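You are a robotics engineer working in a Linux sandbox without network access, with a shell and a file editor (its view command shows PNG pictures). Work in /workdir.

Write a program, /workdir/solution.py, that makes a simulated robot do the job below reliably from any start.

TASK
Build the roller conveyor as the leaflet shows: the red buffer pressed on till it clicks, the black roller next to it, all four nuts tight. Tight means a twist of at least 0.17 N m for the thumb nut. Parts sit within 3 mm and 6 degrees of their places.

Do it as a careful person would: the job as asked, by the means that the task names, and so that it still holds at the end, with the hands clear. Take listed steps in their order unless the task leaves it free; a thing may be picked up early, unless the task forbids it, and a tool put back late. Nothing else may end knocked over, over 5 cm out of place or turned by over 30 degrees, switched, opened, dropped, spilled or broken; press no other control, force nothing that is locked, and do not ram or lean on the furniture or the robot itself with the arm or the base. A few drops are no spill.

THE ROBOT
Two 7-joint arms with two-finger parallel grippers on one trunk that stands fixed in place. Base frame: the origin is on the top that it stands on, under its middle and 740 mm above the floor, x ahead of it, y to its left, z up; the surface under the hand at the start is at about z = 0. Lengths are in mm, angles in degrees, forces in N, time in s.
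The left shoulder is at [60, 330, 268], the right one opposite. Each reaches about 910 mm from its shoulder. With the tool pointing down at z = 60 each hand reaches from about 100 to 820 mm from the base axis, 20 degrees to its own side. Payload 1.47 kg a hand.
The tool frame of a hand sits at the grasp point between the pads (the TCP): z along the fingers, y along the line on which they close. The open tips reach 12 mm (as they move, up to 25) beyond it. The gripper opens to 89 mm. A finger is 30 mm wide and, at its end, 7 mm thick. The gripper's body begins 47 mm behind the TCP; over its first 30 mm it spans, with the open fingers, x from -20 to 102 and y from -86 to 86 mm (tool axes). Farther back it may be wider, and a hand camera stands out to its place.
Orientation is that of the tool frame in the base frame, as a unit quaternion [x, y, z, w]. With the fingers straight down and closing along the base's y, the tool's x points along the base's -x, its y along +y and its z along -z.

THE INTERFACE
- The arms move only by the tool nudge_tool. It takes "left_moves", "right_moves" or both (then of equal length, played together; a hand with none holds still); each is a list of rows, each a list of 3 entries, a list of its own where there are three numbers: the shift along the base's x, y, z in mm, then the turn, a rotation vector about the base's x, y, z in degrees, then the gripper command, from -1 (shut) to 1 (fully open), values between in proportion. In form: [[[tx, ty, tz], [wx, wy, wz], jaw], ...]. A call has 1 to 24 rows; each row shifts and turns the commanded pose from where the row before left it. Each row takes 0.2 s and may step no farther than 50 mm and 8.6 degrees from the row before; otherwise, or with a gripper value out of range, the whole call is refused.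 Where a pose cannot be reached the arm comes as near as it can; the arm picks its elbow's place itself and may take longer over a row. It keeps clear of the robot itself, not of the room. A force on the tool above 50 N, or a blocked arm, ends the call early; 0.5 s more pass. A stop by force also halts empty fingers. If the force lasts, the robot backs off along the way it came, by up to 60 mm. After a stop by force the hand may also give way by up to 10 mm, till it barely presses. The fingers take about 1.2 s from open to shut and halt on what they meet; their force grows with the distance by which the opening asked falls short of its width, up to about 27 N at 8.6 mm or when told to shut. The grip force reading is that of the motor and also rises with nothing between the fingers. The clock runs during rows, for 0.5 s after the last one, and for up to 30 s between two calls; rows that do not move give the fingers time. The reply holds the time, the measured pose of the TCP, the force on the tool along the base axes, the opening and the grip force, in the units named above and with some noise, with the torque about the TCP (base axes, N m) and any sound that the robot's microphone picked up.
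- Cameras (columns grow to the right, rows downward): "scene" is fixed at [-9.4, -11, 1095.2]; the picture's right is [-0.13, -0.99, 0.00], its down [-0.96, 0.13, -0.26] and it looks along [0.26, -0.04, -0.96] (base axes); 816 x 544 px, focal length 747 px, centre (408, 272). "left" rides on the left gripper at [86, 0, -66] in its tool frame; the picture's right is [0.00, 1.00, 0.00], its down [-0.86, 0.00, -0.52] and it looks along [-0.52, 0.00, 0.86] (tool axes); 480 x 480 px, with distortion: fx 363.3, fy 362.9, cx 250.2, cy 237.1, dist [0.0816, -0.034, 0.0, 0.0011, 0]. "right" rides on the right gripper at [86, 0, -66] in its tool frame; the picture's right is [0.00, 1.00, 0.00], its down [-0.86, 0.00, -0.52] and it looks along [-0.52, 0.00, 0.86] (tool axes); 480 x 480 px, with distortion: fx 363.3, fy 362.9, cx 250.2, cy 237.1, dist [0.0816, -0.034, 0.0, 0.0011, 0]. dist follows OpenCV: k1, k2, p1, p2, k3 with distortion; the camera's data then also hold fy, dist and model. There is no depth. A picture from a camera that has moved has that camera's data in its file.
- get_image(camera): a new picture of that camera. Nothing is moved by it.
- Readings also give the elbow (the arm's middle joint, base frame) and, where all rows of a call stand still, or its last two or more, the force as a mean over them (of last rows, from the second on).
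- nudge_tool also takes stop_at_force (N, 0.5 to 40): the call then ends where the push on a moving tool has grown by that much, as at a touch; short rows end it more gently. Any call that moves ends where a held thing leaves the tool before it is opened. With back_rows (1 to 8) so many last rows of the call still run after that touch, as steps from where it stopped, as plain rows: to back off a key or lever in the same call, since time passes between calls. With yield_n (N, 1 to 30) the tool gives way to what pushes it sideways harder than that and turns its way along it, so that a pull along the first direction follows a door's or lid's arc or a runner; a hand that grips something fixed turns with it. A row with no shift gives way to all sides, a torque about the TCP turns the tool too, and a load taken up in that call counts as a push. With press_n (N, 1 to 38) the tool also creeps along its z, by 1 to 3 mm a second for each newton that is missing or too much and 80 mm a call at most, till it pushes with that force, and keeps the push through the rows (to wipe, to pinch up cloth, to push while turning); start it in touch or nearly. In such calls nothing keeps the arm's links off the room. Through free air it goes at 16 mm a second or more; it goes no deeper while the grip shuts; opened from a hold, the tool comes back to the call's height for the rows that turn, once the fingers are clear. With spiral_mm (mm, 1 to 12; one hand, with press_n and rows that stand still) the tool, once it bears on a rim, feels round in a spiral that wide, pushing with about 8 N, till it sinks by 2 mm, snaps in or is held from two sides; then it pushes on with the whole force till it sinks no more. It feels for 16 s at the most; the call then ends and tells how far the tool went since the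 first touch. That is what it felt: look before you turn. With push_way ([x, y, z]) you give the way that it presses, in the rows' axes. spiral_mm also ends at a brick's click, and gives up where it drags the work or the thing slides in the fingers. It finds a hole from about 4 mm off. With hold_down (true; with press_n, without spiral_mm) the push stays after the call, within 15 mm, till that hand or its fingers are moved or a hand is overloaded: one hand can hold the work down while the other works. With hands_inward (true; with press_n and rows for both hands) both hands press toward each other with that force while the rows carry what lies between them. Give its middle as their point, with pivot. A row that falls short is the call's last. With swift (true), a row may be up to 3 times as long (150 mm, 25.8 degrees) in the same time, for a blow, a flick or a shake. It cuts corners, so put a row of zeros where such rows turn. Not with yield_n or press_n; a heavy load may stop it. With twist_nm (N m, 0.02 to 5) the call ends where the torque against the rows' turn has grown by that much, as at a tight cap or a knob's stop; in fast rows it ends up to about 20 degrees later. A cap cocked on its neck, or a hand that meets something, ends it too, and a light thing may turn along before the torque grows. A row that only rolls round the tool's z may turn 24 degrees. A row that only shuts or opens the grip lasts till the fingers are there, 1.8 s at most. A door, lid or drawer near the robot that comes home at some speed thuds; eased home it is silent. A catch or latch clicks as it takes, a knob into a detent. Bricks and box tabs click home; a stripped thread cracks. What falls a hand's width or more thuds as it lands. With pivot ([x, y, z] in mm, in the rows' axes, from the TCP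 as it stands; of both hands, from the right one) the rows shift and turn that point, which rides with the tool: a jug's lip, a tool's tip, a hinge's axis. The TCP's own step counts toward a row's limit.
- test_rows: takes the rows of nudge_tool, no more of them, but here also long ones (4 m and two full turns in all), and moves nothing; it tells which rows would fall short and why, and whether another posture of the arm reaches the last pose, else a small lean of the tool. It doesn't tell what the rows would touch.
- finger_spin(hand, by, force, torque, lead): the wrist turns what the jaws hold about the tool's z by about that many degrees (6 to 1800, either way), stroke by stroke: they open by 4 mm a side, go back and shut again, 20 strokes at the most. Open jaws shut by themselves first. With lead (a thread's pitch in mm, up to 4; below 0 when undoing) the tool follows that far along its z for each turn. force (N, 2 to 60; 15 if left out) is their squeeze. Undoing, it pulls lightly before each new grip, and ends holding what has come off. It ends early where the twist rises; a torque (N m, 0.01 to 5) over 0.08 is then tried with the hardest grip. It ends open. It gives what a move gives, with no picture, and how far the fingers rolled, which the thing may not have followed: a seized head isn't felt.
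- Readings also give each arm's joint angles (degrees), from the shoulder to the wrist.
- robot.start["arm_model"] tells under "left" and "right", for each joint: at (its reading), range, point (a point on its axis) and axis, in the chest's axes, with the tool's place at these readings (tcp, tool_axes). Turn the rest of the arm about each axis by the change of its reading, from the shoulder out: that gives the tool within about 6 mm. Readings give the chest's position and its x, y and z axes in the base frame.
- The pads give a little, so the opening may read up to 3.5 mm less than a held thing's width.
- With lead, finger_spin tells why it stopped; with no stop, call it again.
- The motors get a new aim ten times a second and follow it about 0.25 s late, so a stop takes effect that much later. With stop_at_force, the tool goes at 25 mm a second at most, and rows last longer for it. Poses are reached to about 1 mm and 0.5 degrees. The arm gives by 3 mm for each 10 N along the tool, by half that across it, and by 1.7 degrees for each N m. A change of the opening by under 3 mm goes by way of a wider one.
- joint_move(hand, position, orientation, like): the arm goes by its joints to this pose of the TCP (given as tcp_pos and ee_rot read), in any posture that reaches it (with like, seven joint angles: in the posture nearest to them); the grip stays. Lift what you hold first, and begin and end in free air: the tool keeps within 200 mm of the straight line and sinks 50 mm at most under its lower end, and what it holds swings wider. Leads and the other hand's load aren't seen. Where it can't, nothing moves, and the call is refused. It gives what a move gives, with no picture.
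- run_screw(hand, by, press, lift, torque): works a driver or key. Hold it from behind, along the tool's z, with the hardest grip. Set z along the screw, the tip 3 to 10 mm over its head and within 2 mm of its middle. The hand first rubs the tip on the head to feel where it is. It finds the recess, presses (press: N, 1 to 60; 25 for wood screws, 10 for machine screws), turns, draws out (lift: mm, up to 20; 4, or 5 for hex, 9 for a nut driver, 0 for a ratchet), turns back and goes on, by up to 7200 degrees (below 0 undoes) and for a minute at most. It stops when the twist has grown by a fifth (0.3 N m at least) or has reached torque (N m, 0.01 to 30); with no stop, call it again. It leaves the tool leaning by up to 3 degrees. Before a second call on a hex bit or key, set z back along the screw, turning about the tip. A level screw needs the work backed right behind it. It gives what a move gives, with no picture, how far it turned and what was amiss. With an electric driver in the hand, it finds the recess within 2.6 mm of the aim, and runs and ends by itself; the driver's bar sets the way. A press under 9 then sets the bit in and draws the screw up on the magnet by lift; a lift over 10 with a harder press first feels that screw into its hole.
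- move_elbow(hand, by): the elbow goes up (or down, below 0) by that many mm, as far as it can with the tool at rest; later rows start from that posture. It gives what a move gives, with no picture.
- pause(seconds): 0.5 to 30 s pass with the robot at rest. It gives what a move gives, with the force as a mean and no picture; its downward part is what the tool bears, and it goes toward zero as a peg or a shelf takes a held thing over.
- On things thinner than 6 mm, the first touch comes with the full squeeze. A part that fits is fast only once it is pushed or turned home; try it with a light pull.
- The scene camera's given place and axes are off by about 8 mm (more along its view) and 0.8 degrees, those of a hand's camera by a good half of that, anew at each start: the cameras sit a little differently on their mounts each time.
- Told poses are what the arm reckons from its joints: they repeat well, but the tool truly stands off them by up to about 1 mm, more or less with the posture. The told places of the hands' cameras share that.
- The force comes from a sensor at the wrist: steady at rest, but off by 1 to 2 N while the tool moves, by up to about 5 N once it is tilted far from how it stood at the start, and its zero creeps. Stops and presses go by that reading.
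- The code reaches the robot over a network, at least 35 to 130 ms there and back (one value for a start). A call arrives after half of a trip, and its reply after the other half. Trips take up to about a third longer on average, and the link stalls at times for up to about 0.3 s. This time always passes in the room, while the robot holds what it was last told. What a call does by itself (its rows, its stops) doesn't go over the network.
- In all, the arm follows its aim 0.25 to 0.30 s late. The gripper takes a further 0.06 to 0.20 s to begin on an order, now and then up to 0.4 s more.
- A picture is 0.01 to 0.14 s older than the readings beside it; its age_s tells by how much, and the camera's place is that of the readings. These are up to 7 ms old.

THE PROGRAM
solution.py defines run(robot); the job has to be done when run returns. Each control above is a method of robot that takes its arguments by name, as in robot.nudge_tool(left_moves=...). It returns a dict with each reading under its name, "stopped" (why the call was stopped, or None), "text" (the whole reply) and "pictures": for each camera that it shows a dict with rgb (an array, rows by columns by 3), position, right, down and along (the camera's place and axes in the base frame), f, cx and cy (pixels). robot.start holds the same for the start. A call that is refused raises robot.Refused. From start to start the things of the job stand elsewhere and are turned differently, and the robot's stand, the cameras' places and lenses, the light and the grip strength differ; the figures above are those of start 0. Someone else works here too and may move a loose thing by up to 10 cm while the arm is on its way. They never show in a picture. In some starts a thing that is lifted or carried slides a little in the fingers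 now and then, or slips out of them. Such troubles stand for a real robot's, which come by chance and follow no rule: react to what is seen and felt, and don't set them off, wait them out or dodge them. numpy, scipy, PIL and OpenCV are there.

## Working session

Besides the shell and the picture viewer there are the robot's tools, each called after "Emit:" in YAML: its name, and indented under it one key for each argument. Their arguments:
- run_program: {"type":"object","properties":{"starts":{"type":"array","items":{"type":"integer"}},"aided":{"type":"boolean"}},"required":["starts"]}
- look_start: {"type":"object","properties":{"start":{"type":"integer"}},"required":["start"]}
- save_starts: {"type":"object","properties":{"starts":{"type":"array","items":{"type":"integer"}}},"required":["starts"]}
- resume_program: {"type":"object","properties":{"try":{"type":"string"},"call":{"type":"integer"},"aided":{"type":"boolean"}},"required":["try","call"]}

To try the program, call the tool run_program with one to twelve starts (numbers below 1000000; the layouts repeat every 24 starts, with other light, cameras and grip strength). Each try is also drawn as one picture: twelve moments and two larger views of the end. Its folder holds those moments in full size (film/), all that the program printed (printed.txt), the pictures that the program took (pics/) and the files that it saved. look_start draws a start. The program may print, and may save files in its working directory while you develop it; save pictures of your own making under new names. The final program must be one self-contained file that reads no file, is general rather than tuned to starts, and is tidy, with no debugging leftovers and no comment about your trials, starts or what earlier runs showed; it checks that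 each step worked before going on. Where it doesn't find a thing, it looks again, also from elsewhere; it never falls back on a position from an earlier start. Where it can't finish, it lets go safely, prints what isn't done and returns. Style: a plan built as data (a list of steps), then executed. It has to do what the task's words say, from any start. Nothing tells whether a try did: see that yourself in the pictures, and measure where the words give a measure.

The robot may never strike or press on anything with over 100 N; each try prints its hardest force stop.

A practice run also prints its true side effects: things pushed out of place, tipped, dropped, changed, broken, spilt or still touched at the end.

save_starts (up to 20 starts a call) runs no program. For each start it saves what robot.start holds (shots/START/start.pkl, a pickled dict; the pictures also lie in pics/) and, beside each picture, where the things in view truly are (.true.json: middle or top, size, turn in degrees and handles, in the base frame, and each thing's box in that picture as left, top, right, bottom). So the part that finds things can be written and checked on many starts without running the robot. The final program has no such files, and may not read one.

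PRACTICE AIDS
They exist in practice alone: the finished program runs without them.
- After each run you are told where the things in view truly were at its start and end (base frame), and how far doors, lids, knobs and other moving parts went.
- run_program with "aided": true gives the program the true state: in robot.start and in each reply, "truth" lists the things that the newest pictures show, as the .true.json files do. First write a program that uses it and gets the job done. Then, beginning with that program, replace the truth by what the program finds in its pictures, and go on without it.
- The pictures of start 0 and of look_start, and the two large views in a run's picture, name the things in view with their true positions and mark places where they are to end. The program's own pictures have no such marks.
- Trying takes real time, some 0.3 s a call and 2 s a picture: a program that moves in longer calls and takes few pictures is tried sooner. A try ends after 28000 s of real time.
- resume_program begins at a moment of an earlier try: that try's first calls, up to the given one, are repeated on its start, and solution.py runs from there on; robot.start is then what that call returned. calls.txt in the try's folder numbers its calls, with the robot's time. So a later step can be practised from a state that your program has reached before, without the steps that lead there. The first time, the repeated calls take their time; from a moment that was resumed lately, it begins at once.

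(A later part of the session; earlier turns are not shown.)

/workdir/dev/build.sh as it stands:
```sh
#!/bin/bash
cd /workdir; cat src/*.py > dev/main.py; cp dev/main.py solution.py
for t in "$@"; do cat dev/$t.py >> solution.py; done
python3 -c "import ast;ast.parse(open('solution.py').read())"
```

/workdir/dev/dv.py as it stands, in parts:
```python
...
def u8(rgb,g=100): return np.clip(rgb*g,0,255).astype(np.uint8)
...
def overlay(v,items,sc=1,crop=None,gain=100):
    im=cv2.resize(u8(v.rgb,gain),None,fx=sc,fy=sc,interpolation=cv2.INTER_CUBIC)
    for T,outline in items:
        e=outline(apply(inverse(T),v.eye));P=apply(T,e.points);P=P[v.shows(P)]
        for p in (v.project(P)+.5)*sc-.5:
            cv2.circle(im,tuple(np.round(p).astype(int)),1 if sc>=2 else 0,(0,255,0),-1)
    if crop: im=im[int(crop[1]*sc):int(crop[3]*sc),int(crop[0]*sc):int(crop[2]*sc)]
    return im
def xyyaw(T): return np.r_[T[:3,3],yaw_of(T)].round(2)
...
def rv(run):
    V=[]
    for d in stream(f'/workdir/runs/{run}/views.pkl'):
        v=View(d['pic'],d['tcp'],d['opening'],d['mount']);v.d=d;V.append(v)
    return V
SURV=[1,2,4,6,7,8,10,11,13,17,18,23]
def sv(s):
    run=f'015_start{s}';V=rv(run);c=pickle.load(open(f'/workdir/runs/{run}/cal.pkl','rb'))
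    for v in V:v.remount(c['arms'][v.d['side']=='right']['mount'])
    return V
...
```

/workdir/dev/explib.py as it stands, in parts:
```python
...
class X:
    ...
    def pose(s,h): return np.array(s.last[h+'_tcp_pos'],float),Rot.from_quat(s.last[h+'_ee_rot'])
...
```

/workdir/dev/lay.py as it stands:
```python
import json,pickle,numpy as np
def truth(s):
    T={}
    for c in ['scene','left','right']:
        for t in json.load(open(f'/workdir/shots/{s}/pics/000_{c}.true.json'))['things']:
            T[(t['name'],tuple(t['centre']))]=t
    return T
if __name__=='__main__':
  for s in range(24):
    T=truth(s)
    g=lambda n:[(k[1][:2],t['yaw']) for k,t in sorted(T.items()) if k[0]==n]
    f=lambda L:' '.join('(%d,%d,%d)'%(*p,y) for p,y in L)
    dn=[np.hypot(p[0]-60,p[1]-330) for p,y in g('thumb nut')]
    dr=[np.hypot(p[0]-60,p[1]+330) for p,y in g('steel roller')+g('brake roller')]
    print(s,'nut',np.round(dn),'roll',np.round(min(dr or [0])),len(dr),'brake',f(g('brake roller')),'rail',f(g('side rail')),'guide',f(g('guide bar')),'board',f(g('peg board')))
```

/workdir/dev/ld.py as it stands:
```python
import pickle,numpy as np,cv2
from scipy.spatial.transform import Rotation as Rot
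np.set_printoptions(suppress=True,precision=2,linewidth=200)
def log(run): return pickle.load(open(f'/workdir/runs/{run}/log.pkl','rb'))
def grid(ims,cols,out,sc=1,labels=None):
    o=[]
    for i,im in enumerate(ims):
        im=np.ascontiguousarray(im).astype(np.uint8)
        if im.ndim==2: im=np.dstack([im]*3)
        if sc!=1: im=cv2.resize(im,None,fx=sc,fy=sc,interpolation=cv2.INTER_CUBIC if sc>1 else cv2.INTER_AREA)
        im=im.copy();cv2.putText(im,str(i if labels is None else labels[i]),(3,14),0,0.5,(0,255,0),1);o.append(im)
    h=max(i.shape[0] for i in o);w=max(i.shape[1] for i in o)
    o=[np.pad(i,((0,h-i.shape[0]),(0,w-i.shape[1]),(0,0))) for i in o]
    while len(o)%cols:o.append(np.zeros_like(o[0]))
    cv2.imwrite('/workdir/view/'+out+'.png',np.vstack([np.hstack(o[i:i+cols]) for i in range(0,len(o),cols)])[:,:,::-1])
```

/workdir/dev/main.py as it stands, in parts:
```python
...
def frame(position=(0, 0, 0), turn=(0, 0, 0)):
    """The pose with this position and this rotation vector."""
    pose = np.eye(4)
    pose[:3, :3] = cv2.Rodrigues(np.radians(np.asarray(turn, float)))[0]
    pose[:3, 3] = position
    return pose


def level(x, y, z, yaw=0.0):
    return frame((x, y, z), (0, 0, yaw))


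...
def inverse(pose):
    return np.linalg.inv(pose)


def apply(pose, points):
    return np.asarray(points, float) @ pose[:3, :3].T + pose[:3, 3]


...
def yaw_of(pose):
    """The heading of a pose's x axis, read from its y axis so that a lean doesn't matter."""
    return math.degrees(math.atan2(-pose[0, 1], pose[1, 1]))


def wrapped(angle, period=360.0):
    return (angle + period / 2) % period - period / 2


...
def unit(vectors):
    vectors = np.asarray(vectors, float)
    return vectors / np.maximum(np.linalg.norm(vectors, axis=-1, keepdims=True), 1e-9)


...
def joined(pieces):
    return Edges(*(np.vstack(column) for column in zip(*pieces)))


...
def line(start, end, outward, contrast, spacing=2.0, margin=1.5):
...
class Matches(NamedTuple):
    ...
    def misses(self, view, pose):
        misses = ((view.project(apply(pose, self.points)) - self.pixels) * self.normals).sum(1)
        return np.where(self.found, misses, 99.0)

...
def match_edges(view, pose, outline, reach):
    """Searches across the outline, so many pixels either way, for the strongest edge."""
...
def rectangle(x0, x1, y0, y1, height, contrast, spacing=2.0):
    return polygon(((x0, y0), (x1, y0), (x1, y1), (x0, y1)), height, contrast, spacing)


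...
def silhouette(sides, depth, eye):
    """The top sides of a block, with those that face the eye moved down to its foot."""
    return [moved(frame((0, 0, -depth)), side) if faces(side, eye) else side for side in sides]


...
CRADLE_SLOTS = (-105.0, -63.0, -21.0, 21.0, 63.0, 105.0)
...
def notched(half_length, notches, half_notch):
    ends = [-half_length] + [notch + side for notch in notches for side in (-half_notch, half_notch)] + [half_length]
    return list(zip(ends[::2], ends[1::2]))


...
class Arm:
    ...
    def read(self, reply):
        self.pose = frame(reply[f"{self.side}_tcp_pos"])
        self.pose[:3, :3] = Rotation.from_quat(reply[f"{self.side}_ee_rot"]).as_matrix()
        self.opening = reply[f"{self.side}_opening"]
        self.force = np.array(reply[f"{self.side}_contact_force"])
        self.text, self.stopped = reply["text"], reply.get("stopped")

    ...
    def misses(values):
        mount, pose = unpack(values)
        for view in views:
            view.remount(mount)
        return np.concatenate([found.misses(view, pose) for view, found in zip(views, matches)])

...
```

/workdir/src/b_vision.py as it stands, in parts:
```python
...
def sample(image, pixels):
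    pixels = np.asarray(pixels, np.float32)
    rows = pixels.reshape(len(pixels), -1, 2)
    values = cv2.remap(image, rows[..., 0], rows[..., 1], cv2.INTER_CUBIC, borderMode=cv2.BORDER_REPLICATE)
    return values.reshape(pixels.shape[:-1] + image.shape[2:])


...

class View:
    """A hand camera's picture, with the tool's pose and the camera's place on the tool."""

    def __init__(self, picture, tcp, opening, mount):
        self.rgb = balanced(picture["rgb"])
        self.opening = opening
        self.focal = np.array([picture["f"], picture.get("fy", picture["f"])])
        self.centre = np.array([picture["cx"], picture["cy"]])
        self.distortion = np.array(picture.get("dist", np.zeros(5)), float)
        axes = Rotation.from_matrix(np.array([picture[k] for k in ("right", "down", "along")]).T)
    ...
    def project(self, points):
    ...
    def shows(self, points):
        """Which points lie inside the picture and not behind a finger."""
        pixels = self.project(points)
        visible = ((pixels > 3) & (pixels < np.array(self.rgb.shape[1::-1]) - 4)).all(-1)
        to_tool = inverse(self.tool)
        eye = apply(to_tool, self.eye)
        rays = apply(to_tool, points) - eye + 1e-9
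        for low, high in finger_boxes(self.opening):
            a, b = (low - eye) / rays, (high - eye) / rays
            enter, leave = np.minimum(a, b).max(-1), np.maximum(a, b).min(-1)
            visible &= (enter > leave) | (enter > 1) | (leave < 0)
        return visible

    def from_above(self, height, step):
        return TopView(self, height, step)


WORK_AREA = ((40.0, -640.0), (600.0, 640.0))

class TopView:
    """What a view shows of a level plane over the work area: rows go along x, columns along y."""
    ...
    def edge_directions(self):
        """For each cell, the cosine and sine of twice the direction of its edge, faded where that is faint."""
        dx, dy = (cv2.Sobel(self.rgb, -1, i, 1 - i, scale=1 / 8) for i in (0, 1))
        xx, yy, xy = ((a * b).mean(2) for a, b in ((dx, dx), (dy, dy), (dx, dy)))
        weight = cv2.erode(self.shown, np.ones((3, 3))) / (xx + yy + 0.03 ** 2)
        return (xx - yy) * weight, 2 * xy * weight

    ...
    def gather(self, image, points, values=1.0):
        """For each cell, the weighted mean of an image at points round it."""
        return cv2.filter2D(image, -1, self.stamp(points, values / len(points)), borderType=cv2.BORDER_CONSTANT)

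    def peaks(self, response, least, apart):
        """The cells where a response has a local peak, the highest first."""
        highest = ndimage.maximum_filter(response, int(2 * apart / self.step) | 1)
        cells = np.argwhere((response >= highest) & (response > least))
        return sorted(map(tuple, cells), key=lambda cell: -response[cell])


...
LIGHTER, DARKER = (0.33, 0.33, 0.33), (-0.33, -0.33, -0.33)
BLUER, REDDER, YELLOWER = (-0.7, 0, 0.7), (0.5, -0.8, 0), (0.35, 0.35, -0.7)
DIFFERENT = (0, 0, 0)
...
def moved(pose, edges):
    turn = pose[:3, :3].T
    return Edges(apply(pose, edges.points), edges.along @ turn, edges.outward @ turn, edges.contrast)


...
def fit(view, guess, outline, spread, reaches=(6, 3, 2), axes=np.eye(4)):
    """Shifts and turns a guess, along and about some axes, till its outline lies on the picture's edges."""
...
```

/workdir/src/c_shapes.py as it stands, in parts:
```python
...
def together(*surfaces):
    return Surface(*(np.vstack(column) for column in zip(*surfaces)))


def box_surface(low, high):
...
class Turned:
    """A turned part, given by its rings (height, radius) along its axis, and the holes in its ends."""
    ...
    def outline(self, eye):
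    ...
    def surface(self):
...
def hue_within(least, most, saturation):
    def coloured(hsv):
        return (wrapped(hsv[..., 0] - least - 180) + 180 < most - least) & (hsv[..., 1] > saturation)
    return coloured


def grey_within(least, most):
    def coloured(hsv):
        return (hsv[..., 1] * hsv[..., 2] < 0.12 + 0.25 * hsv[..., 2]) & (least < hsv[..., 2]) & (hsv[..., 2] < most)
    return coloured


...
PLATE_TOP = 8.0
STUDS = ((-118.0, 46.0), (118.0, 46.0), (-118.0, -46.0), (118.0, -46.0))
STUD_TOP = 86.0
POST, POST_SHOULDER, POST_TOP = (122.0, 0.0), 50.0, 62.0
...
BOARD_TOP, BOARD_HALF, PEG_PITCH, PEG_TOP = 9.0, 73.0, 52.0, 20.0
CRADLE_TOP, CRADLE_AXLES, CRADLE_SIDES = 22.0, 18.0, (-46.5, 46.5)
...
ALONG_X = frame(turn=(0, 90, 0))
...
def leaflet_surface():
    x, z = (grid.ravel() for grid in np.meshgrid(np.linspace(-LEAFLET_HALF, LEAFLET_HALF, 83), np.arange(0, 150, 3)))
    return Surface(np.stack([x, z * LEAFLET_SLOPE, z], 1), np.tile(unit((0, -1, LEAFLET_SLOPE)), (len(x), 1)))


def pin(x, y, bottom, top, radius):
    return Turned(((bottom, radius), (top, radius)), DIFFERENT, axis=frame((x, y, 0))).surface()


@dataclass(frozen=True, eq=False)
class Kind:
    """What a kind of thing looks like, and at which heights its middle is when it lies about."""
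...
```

View /workdir/view/a.png

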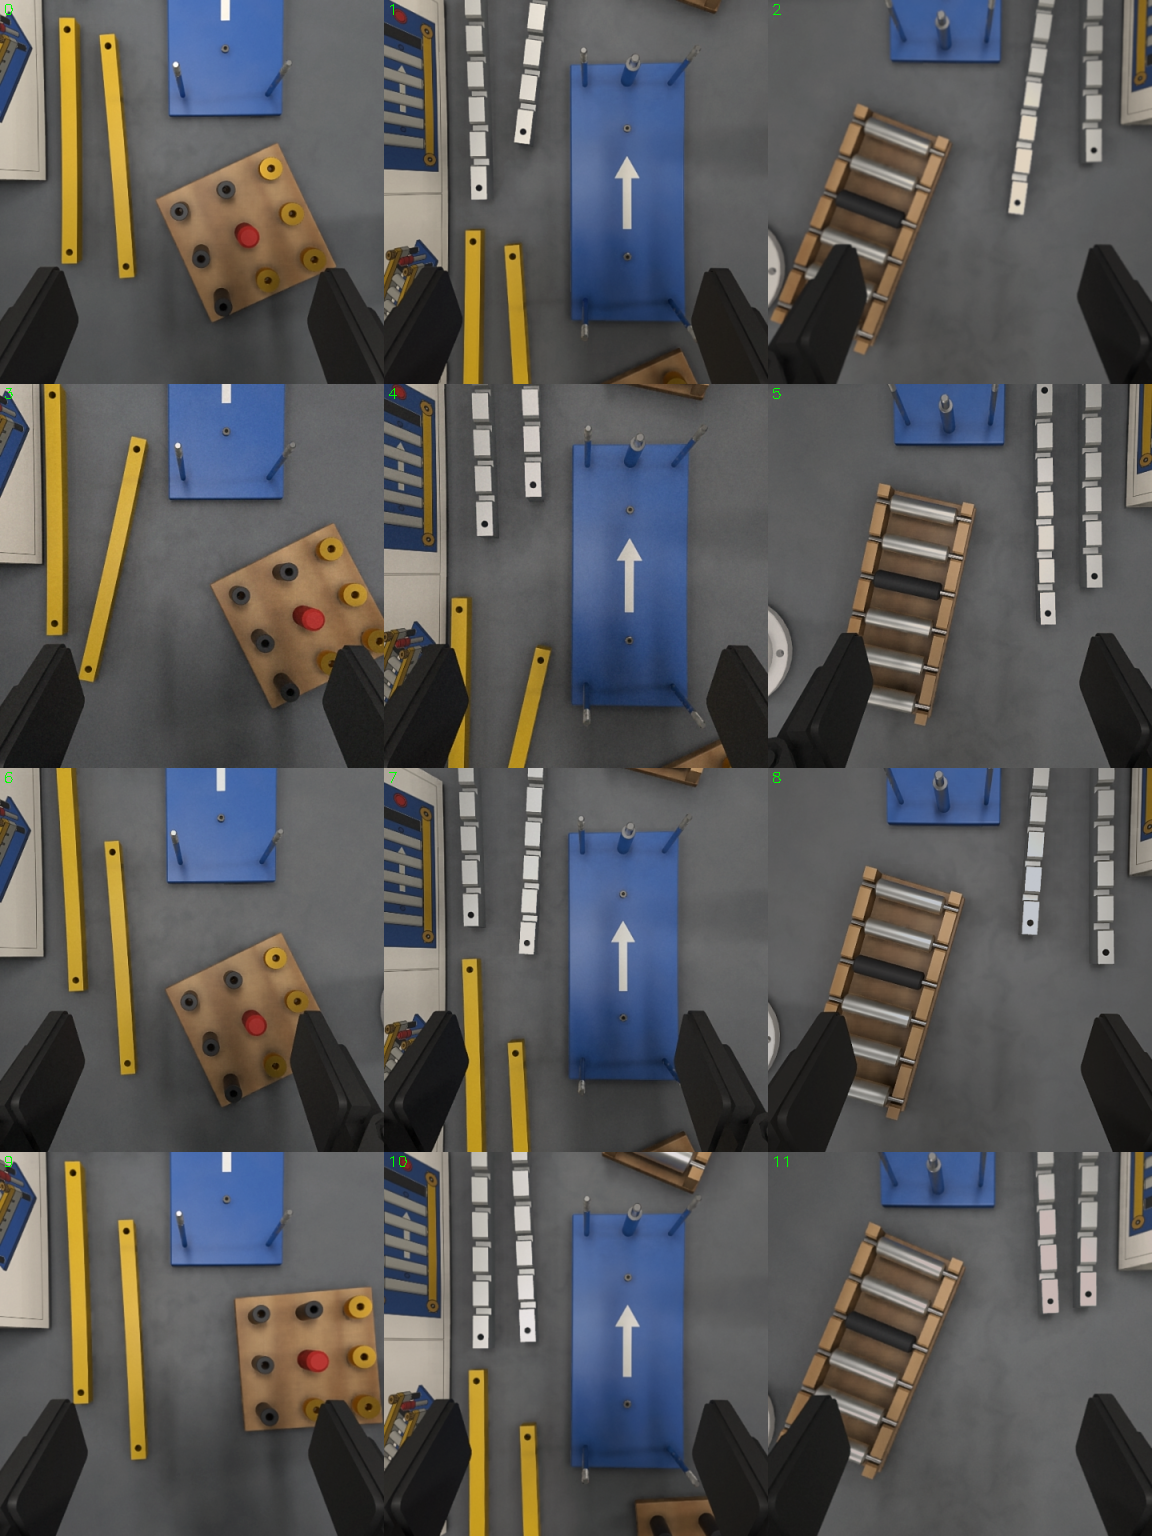

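```bash
cd /workdir && python3 - <<'E'
import re
p='src/c_shapes.py';s=open(p).read()
a=s.index('@dataclass(frozen=True, eq=False)\nclass Kind')
s=s[:a]+'''class Rest(NamedTuple):
    """A way for a thing to lie about, and after how much of a turn it looks the same (0: always)."""
    pose: np.ndarray
    period: float


def upright(height, period=0.0):
    return Rest(frame((0, 0, height)), period)


@dataclass(frozen=True, eq=False)
class Kind:
    """What a kind of thing looks like, and how it lies about."""
    name: str
    outline: Callable
    surface: Surface
    coloured: Callable
    rests: tuple

    @classmethod
    def turned(cls, name, shape, coloured, rests):
        return cls(name, shape.outline, shape.surface(), coloured, rests)


WOOD = hue_within(15, 38, 0.3)
ROLLER_SHAPE = Turned(((-53, 2.8), (-36.4, 2.8), (-36.4, 8), (-34.4, 9.9), (34.4, 9.9), (36.4, 8), (36.4, 2.8),
                       (53, 2.8)), DIFFERENT, axis=ALONG_X)
ROLLER_RESTS = (upright(CRADLE_AXLES, 180), upright(9.5, 180))

PLATE = Kind("base plate", plate_outline,
             together(box_surface((-140, -62, 0), (140, 62, PLATE_TOP)), pin(*POST, PLATE_TOP, POST_TOP, 7),
                      *(pin(*stud, PLATE_TOP, STUD_TOP, 3) for stud in STUDS)),
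             hue_within(200, 240, 0.3), (upright(0, 360),))
BOARD = Kind("peg board", board_outline,
             box_surface((-BOARD_HALF, -BOARD_HALF, 0), (BOARD_HALF, BOARD_HALF, BOARD_TOP)), WOOD, (upright(0, 90),))
CRADLE = Kind("roller cradle", cradle_outline,
              together(*(box_surface((-124, y - 6.5, 0), (124, y + 6.5, CRADLE_TOP)) for y in CRADLE_SIDES)),
              WOOD, (upright(0, 180),))
LEAFLET = Kind("leaflet", leaflet_outline, leaflet_surface(), grey_within(1.1, 9), (upright(0, 360),))
SLEEVE = Kind.turned("leg sleeve", Turned(((-14.5, 8.8), (15, 8.8)), DARKER, (3.5, 3.5)), grey_within(0, 0.9),
                     (upright(24), upright(15)))
NUT = Kind.turned("thumb nut", Turned(((-8, 8.1), (-3.4, 8.1), (-3.4, 11.5), (7.8, 11.5)), YELLOWER, (4, 4)),
                  hue_within(33, 60, 0.55), (upright(17), upright(8)))
BUFFER = Kind.turned("red buffer", Turned(((-16, 10.9), (12.5, 10.9), (15.7, 8)), REDDER, (4.4, 0)),
                     hue_within(-15, 14, 0.5), (upright(25), upright(16)))
RAIL = Kind("side rail", rail_outline, box_surface((-130, -8, -11), (130, 8, 11)), grey_within(0.6, 9),
            (upright(11, 180),))
GUIDE = Kind("guide bar", guide_outline, box_surface((-130, -8, -7), (130, 8, 7)), hue_within(36, 60, 0.55),
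             (upright(7, 180),))
ROLLER = Kind.turned("steel roller", ROLLER_SHAPE, grey_within(0.75, 9), ROLLER_RESTS)
BRAKE = Kind.turned("black roller", ROLLER_SHAPE, grey_within(0, 0.75), ROLLER_RESTS)


'''
open(p,'w').write(s)
p='src/b_vision.py';s=open(p).read()
s=s.replace('''    def from_above(self, height, step):
        return TopView(self, height, step)


''','''
''').replace('''            visible &= (enter > leave) | (enter > 1) | (leave < 0)
        return visible

''','''            visible &= (enter > leave) | (enter > 1) | (leave < 0)
        return visible

''')
s=s.replace('''class View:
''','''def hsv(rgb):
    return cv2.cvtColor(np.maximum(rgb, 0).reshape(-1, 1, 3), cv2.COLOR_RGB2HSV).reshape(rgb.shape)


class View:
''')
open(p,'w').write(s)
E
cat > src/d_finding.py <<'E'
# ---------------------------------------------------------------------------------------------
# Finding things
# ---------------------------------------------------------------------------------------------

ON_A_LEVEL = (8, 8, 0, 0, 0, 5)


class Sighting(NamedTuple):
    pose: np.ndarray
    quality: float
    colour: float
    shown: float

    @property
    def score(self):
        return self.quality * self.colour * self.shown


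def judged(view, kind, found):
    """A fit, with the share of the thing's surface that is in view and the share of that which has its colour."""
    points, normals = apply(found.pose, kind.surface.points), kind.surface.normals @ found.pose[:3, :3].T
    facing = (normals * unit(view.eye - points)).sum(1)
    shown = view.shows(points) & (facing > 0.2)
    if not shown.any():
        return Sighting(found.pose, 0.0, 0.0, 0.0)
    coloured = kind.coloured(hsv(sample(view.rgb, view.project(points[shown]))))
    return Sighting(found.pose, found.quality, np.average(coloured, weights=facing[shown]),
                    shown.sum() / (facing > 0.2).sum())


def refit(view, kind, guess, reaches=(6, 3, 2)):
    """Where a thing that lies near a guess is."""
    return judged(view, kind, fit(view, guess, kind.outline, ON_A_LEVEL, reaches))


def likely_poses(view, kind, rest, most):
    """Where a top view has edges that run as the thing's do, with its colour between them."""
    edges = moved(rest.pose, kind.outline(apply(inverse(rest.pose), (0.0, 0.0, 5000.0))))
    body = apply(rest.pose, kind.surface.points[kind.surface.normals @ rest.pose[2, :3] > 0.5])
    size = np.linalg.norm(edges.points[:, :2], axis=1).max()
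    top = TopView(view, np.median(edges.points[:, 2]), np.clip(size / 25, 1, 3.5))
    directions = [cv2.GaussianBlur(image, (0, 0), 0.7) for image in top.edge_directions()]
    colour = kind.coloured(hsv(top.rgb)) * top.shown
    yaws = np.linspace(0, rest.period, math.ceil(math.radians(rest.period) * size / top.step / 2) + 1)
    best, best_yaw = np.zeros_like(colour), np.zeros_like(colour)
    for yaw in yaws:
        turn = level(0, 0, 0, yaw)
        points, along = apply(turn, edges.points), unit(apply(turn, edges.along)[:, :2])
        agreement = top.gather(directions[0], points, along[:, 1] ** 2 - along[:, 0] ** 2) \
            + top.gather(directions[1], points, -2 * along[:, 0] * along[:, 1])
        response = agreement * top.gather(colour, apply(turn, body))
        best_yaw[response > best] = yaw
        best = np.maximum(best, response)
    return [level(*(top.corner + top.step * np.array(cell)), 0, best_yaw[cell]) @ rest.pose
            for cell in top.peaks(best, 0.05, 9)[:most]]


def search(view, kind, most):
    """Sightings of a kind of thing in a view."""
    return [refit(view, kind, guess) for rest in kind.rests for guess in likely_poses(view, kind, rest, most)]


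E
cd dev; ./build.sh; cat > t5.py <<'E'
from dv import *
import time,sys,lay
NAMES={'leg sleeve':SLEEVE,'thumb nut':NUT,'red buffer':BUFFER,'side rail':RAIL,'guide bar':GUIDE,'steel roller':ROLLER,'brake roller':BRAKE}
res=[]
for s in SURV:
    V=sv(s);T=lay.truth(s)
    for i,kinds in ((0,(SLEEVE,NUT,BUFFER,GUIDE,BOARD)),(1,(PLATE,RAIL,SLEEVE)),(8,(ROLLER,BRAKE,RAIL,CRADLE,SLEEVE))):
        for k in kinds:
            t=time.time();S=search(V[i],k,8);t=time.time()-t
            res.append((s,i,k.name,t,[tuple(x) for x in S]))
pickle.dump(res,open('/tmp/res.pkl','wb'))
from collections import defaultdict
tt=defaultdict(list)
for r in res:tt[r[2]].append(r[3])
print({k:round(np.mean(v),2) for k,v in tt.items()})
for r in res[:13]:
    print(r[:3],[(*xyyaw(p).round().astype(int).tolist(),round(q,2),round(c,2),round(sh,2)) for p,q,c,sh in sorted(r[4],key=lambda x:-x[1]*x[2]*x[3])[:7]])
E
time python3 t5.py 2>&1 | sed 's/np.float64//g'
```

```text
{'leg sleeve': (3.9), 'thumb nut': (4.06), 'red buffer': (3.6), 'guide bar': (1.07), 'peg board': (0.71), 'base plate': (2.43), 'side rail': (1.21), 'steel roller': (4.24), 'black roller': (4.04), 'roller cradle': (1.33)}
(1, 0, 'leg sleeve') [(328, 335, 24, 0, (0.93), (0.93), (1.0)), (328, 338, 15, 0, (0.78), (0.99), (1.0)), (306, 386, 15, 0, (0.8), (0.97), (1.0)), (306, 382, 24, 0, (0.8), (0.96), (1.0)), (303, 266, 24, 0, (0.77), (0.78), (1.0)), (303, 266, 15, 0, (0.62), (0.78), (1.0)), (350, 288, 24, 0, (0.67), (0.5), (1.0))]
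(1, 0, 'thumb nut') [(253, 244, 8, 0, (0.78), (0.9), (1.0)), (257, 364, 8, 0, (0.84), (0.84), (1.0)), (255, 244, 17, 0, (0.75), (0.9), (1.0)), (259, 361, 17, 0, (0.81), (0.81), (1.0)), (231, 292, 8, 0, (0.75), (0.87), (1.0)), (234, 291, 17, 0, (0.75), (0.86), (1.0)), (208, 341, 8, 0, (0.87), (0.76), (0.97))]
(1, 0, 'red buffer') [(280, 315, 16, 0, (0.95), (1.0), (1.0)), (281, 313, 25, 0, (0.95), (0.99), (1.0))]
(1, 0, 'guide bar') [(470, 215, 7, 90, (0.95), (0.88), (1.0)), (418, 231, 7, 94, (0.95), (0.81), (1.0)), (436, 210, 7, 106, (0.16), (0.49), (1.0))]
(1, 0, 'peg board') [(282, 313, 0, 25, (0.49), (0.85), (1.0)), (257, 301, 0, 25, (0.14), (0.71), (1.0)), (267, 343, 0, 24, (0.06), (0.72), (0.94)), (305, 263, 0, 26, (0.07), (0.52), (1.0)), (292, 287, 0, 25, (0.04), (0.7), (1.0)), (255, 372, 0, 23, (0.05), (0.55), (0.86)), (313, 328, 0, 23, (0.0), (0.67), (1.0))]
(1, 1, 'base plate') [(302, 45, 0, -90, (0.88), (0.91), (0.99)), (235, 45, 0, 89, (0.24), (0.49), (0.87)), (362, 47, 0, 94, (0.11), (0.47), (1.0)), (302, -54, 0, 90, (0.05), (0.72), (0.84)), (302, 74, 0, 90, (0.03), (0.81), (1.0)), (302, -89, 0, 90, (0.05), (0.67), (0.72)), (365, 77, 0, -83, (0.03), (0.41), (1.0))]
(1, 1, 'side rail') [(461, -79, 11, 91, (0.97), (1.0), (0.79)), (460, -43, 11, 91, (0.62), (0.98), (0.92)), (460, -7, 11, 91, (0.47), (0.91), (1.0)), (411, -30, 11, 83, (0.37), (0.98), (0.98)), (462, 29, 11, 88, (0.35), (0.75), (1.0)), (413, 6, 11, 84, (0.27), (0.87), (1.0)), (421, 5, 11, 79, (0.17), (0.97), (1.0))]
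(1, 1, 'leg sleeve') [(479, 93, 15, 0, (0.14), (0.69), (1.0)), (500, 14, 24, 0, (0.39), (0.2), (1.0)), (471, -74, 24, 0, (0.09), (0.67), (1.0)), (257, 179, 24, 0, (0.08), (0.63), (1.0)), (254, 183, 15, 0, (0.08), (0.63), (1.0)), (473, 21, 15, 0, (0.07), (0.7), (1.0)), (479, 105, 15, 0, (0.07), (0.68), (1.0))]
(1, 8, 'steel roller') [(239, -221, 18, 158, (0.51), (0.82), (1.0)), (396, -151, 18, 88, (0.39), (1.0), (1.0)), (393, -186, 10, 89, (0.39), (0.99), (1.0)), (254, -181, 18, 157, (0.44), (0.85), (1.0)), (401, -115, 18, 87, (0.36), (0.98), (1.0)), (398, -148, 10, 86, (0.34), (1.0), (1.0)), (462, -129, 18, 95, (0.32), (0.96), (1.0))]
(1, 8, 'black roller') [(222, -263, 10, 159, (0.38), (0.9), (1.0)), (221, -262, 18, 159, (0.34), (0.88), (1.0)), (241, -266, 18, 165, (0.32), (0.64), (1.0)), (240, -267, 10, 166, (0.3), (0.64), (1.0)), (203, -256, 10, 158, (0.21), (0.75), (1.0)), (207, -256, 18, 158, (0.21), (0.75), (1.0)), (247, -355, 18, 92, (0.26), (0.35), (1.0))]
(1, 8, 'side rail') [(397, -137, 11, 83, (0.97), (1.0), (0.86)), (402, -102, 11, 82, (0.77), (1.0), (0.73)), (393, -173, 11, 83, (0.51), (1.0), (1.0)), (462, -151, 11, 91, (0.5), (1.0), (0.93)), (388, -209, 11, 83, (0.44), (1.0), (1.0)), (463, -187, 11, 91, (0.39), (1.0), (0.96)), (383, -244, 11, 83, (0.31), (1.0), (1.0))]
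(1, 8, 'roller cradle') [(214, -283, 0, 69, (0.49), (0.77), (0.8)), (229, -244, 0, 69, (0.36), (0.64), (0.92)), (199, -322, 0, 69, (0.42), (0.74), (0.67)), (244, -205, 0, 69, (0.31), (0.52), (1.0)), (186, -358, 0, 69, (0.34), (0.73), (0.52)), (301, -316, 0, 69, (0.28), (0.43), (0.98)), (259, -166, 0, 69, (0.21), (0.41), (0.98))]
(1, 8, 'leg sleeve') [(251, -268, 24, 0, (0.21), (0.98), (1.0)), (248, -270, 15, 0, (0.16), (1.0), (1.0)), (199, -252, 15, 0, (0.16), (0.99), (1.0)), (203, -252, 24, 0, (0.16), (0.99), (1.0)), (475, -117, 15, 0, (0.12), (0.67), (1.0)), (148, -297, 15, 0, (0.12), (0.65), (1.0)), (505, -126, 15, 0, (0.27), (0.25), (1.0))]
real	7m10.969s
user	5m43.:00s
sys	0m7.879s
```

```bash
cd /workdir/dev && cat > t4.py <<'E'
from dv import *
import lay
ims=[]
V=sv(7);T=lay.truth(7);b=[t for t in T.values() if t['name']=='brake roller'][0]
C=level(*b['centre'][:2],0,b['yaw'])@level(21,0,0)
f=fit(V[8],C,CRADLE.outline,ON_A_LEVEL);print(xyyaw(C),xyyaw(f.pose),f.quality)
ims.append(overlay(V[8],[(f.pose,CRADLE.outline)],2,(20,110,330,440),110))
V=sv(18);f=fit(V[0],level(200,345,0,0),BOARD.outline,ON_A_LEVEL,(30,15,8,3,2));print(xyyaw(f.pose),f.quality)
ims.append(overlay(V[0],[(f.pose,BOARD.outline)],3,(270,150,480,370),110))
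W=rv('010_start21');ims.append(cv2.resize(u8(W[33].rgb,110),None,fx=1.3,fy=1.3))
W=rv('011_start21');ims.append(cv2.resize(u8(W[20].rgb,110),None,fx=1.3,fy=1.3))
grid(ims,2,'a')
E
python3 t4.py
```

```text
[ 253.63 -273.54    0.   -102.  ] [ 253.24 -274.06    0.   -102.36] 0.40425531914893614
[208.68 354.4    0.     4.47] 0.09333333333333334
```

View /workdir/view/a.png

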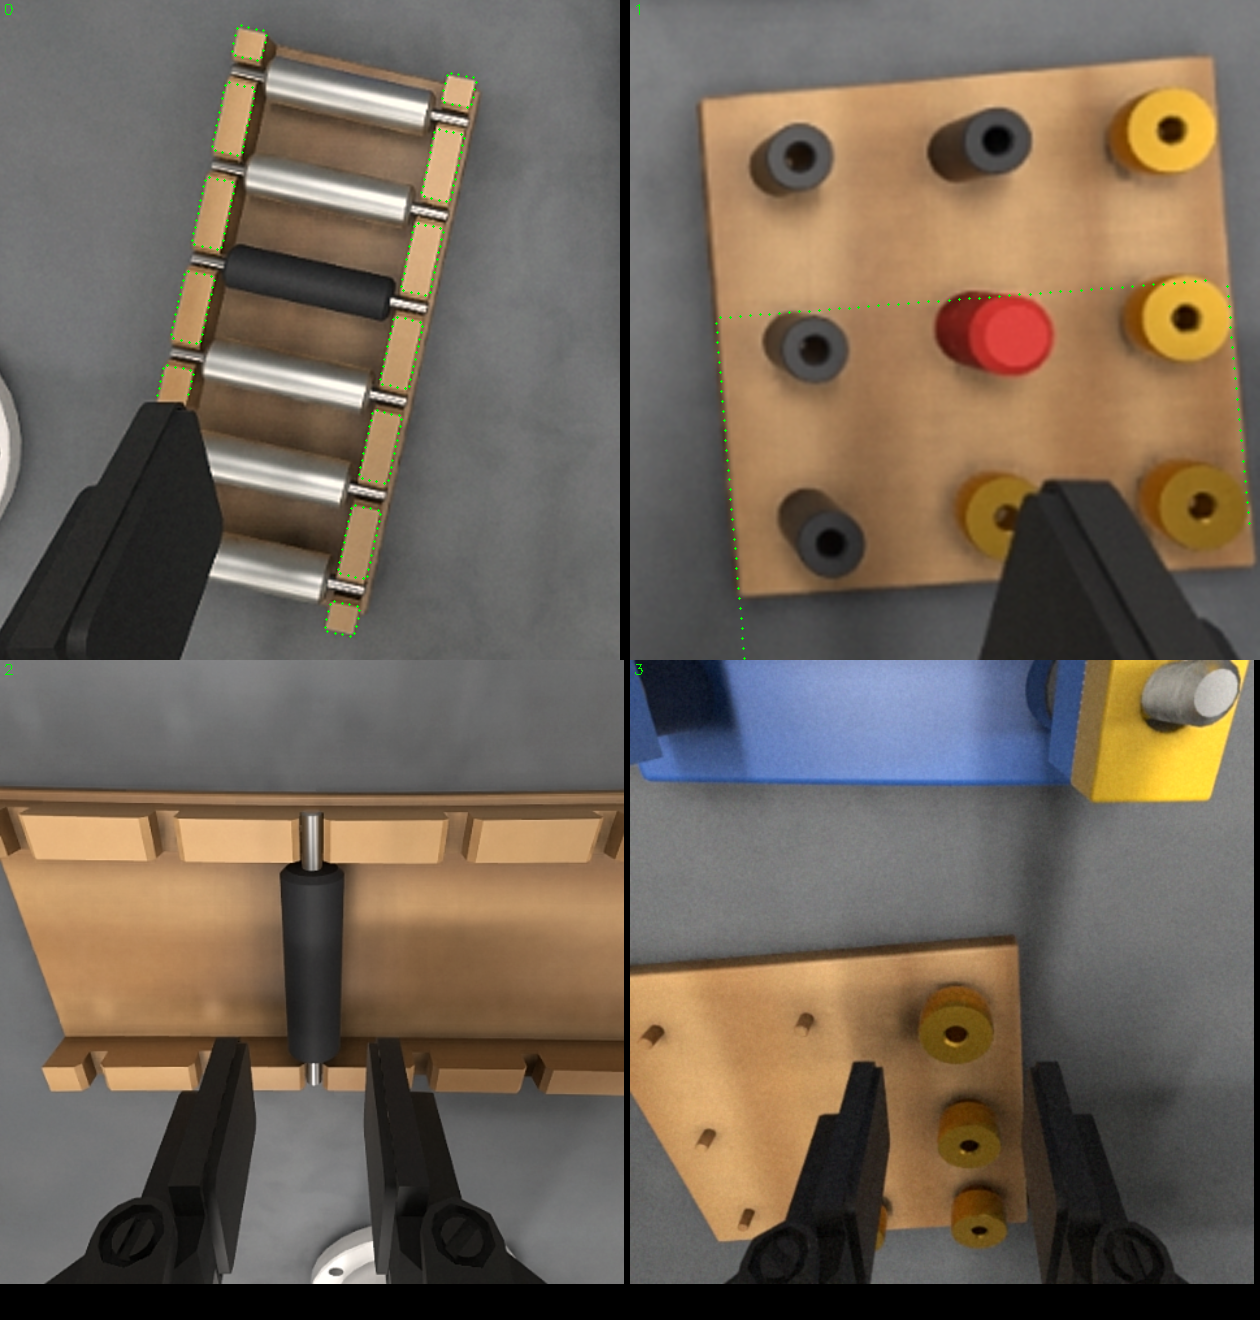

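```bash
cd /workdir/dev && cat > t6.py <<'E'
from dv import *
import lay
VV={s:sv(s) for s in (1,2,7,8,13,18)}
def tune(name,mk,p0,items,spread=ON_A_LEVEL):
    p=np.array(p0,float);poses=[T for v,T in items]
    def cost(p,upd=False):
        o=mk(*p);c=0;q=[]
        for i,(v,T) in enumerate(items):
            if upd:f=fit(v,poses[i],o,spread,(5,3,2));poses[i]=f.pose;q.append(f.quality)
            m=match_edges(v,poses[i],o,4);r=m.misses(v,poses[i]);c+=np.minimum(np.abs(r),3).mean()
        return (c/len(items),q) if upd else c/len(items)
    for st in (2,1,.6,.4,.25):
        c0,q=cost(p,True)
        for k in range(len(p)):
            for s in(1,-1):
                while True:
                    p2=p.copy();p2[k]+=s*st;c=cost(p2)
                    if c<c0-1e-3:p,c0=p2,c
                    else:break
    c0,q=cost(p,True)
    print(name,p,round(c0,3),np.round(q,2));print('   ',[xyyaw(T)[[0,1,3]].round(1).tolist() for T in poses]);return mk(*p),poses
WOODY=(0.6,0,-0.6)
def cr(l,w,h,f,hn,y0,y1,top):
    def o(eye):
        walls=silhouette([line((-l,y,h),(l,y,h),(0,np.sign(y),0),WOODY,4) for y in(-w,w)],h,eye)
        ends=silhouette([line((x,-34,f),(x,34,f),(np.sign(x),0,0),WOODY,1.5) for x in(-l,l)],f,eye)
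        lands=[line((x,s*y0,top),(x,s*y1,top),(d,0,0),(0.5,0.2,-0.3),3) for a in notched(l,CRADLE_SLOTS,hn) for x,d in zip(a,(-1,1)) for s in(-1,1)]
        return joined(walls+ends+lands)
    return o
it=[]
for s,V in VV.items():
    b=[t for t in lay.truth(s).values() if t['name']=='brake roller'][0];it.append((V[8],level(*b['centre'][:2],0,b['yaw'])@level(21,0,0)))
W=rv('010_start21');it.append((W[33],level(295,-275,0,-91)@level(21,0,0)))
print([xyyaw(T)[[0,1,3]].round(1).tolist() for v,T in it])
o,P=tune('cradle',cr,(124,57,18,5,6,40,53,22),it)
ims=[overlay(it[2][0],[(P[2],o)],2,(20,110,330,440),110),overlay(it[-1][0],[(P[-1],o)],1.3,None,110)]
def bd(a,b,h):
    return lambda eye:joined(silhouette(rectangle(-a,a,-b,b,h,WOODY,3),h-0.5,eye))
it=[]
for s,V in VV.items():
    S=max(search(V[0],BOARD,3),key=lambda x:x.score);it.append((V[0],S.pose@level(0,0,0,-yaw_of(S.pose)+wrapped(yaw_of(S.pose),90))))
o,P=tune('board',bd,(73,73,8.5),it);ims.append(overlay(it[0][0],[(P[0],o)],2,(180,160,480,420),110))
v=VV[1][0];ims.append(cv2.resize(u8(v.rgb,90),None,fx=1.2,fy=1.2))
grid(ims,2,'a')
for s in range(24):print([ (t['centre'],t['size'],t['yaw']) for t in lay.truth(s).values() if 'leaf' in t['name'] or 'card' in t['name']],end=' ')
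E
time python3 t6.py
```

```text
[[215.5, -281.6, -111.0], [201.9, -249.4, -104.0], [253.6, -273.5, -102.0], [300.5, -244.0, -86.0], [239.2, -278.2, -106.0], [233.8, -252.3, -113.0], [294.6, -296.0, -91.0]]
cradle [124.    57.    18.     5.     4.    42.25  45.25  18.6 ] 1.31 [0.5  0.43 0.58 0.46 0.57 0.26 0.34]
    [[212.7, -282.2, -110.9], [202.3, -250.8, -104.0], [251.2, -274.7, -102.3], [303.5, -243.4, -85.8], [237.3, -279.2, -105.7], [233.1, -253.9, -113.8], [293.7, -297.8, -91.2]]
board [73.  73.  12.1] 0.246 [0.96 0.95 0.91 0.93 0.92 0.82]
    [[281.3, 312.5, 24.8], [281.8, 338.2, 14.5], [222.8, 310.5, 26.6], [267.6, 327.2, 16.2], [270.0, 340.5, 25.7], [214.1, 289.5, 4.4]]
[] [] [] [] [] [] [] [] [] [] [] [] [] [] [] [] [] [] [] [] [] [] [] [] 
real	0m13.900s
user	0m13.509s
sys	0m0.584s
```

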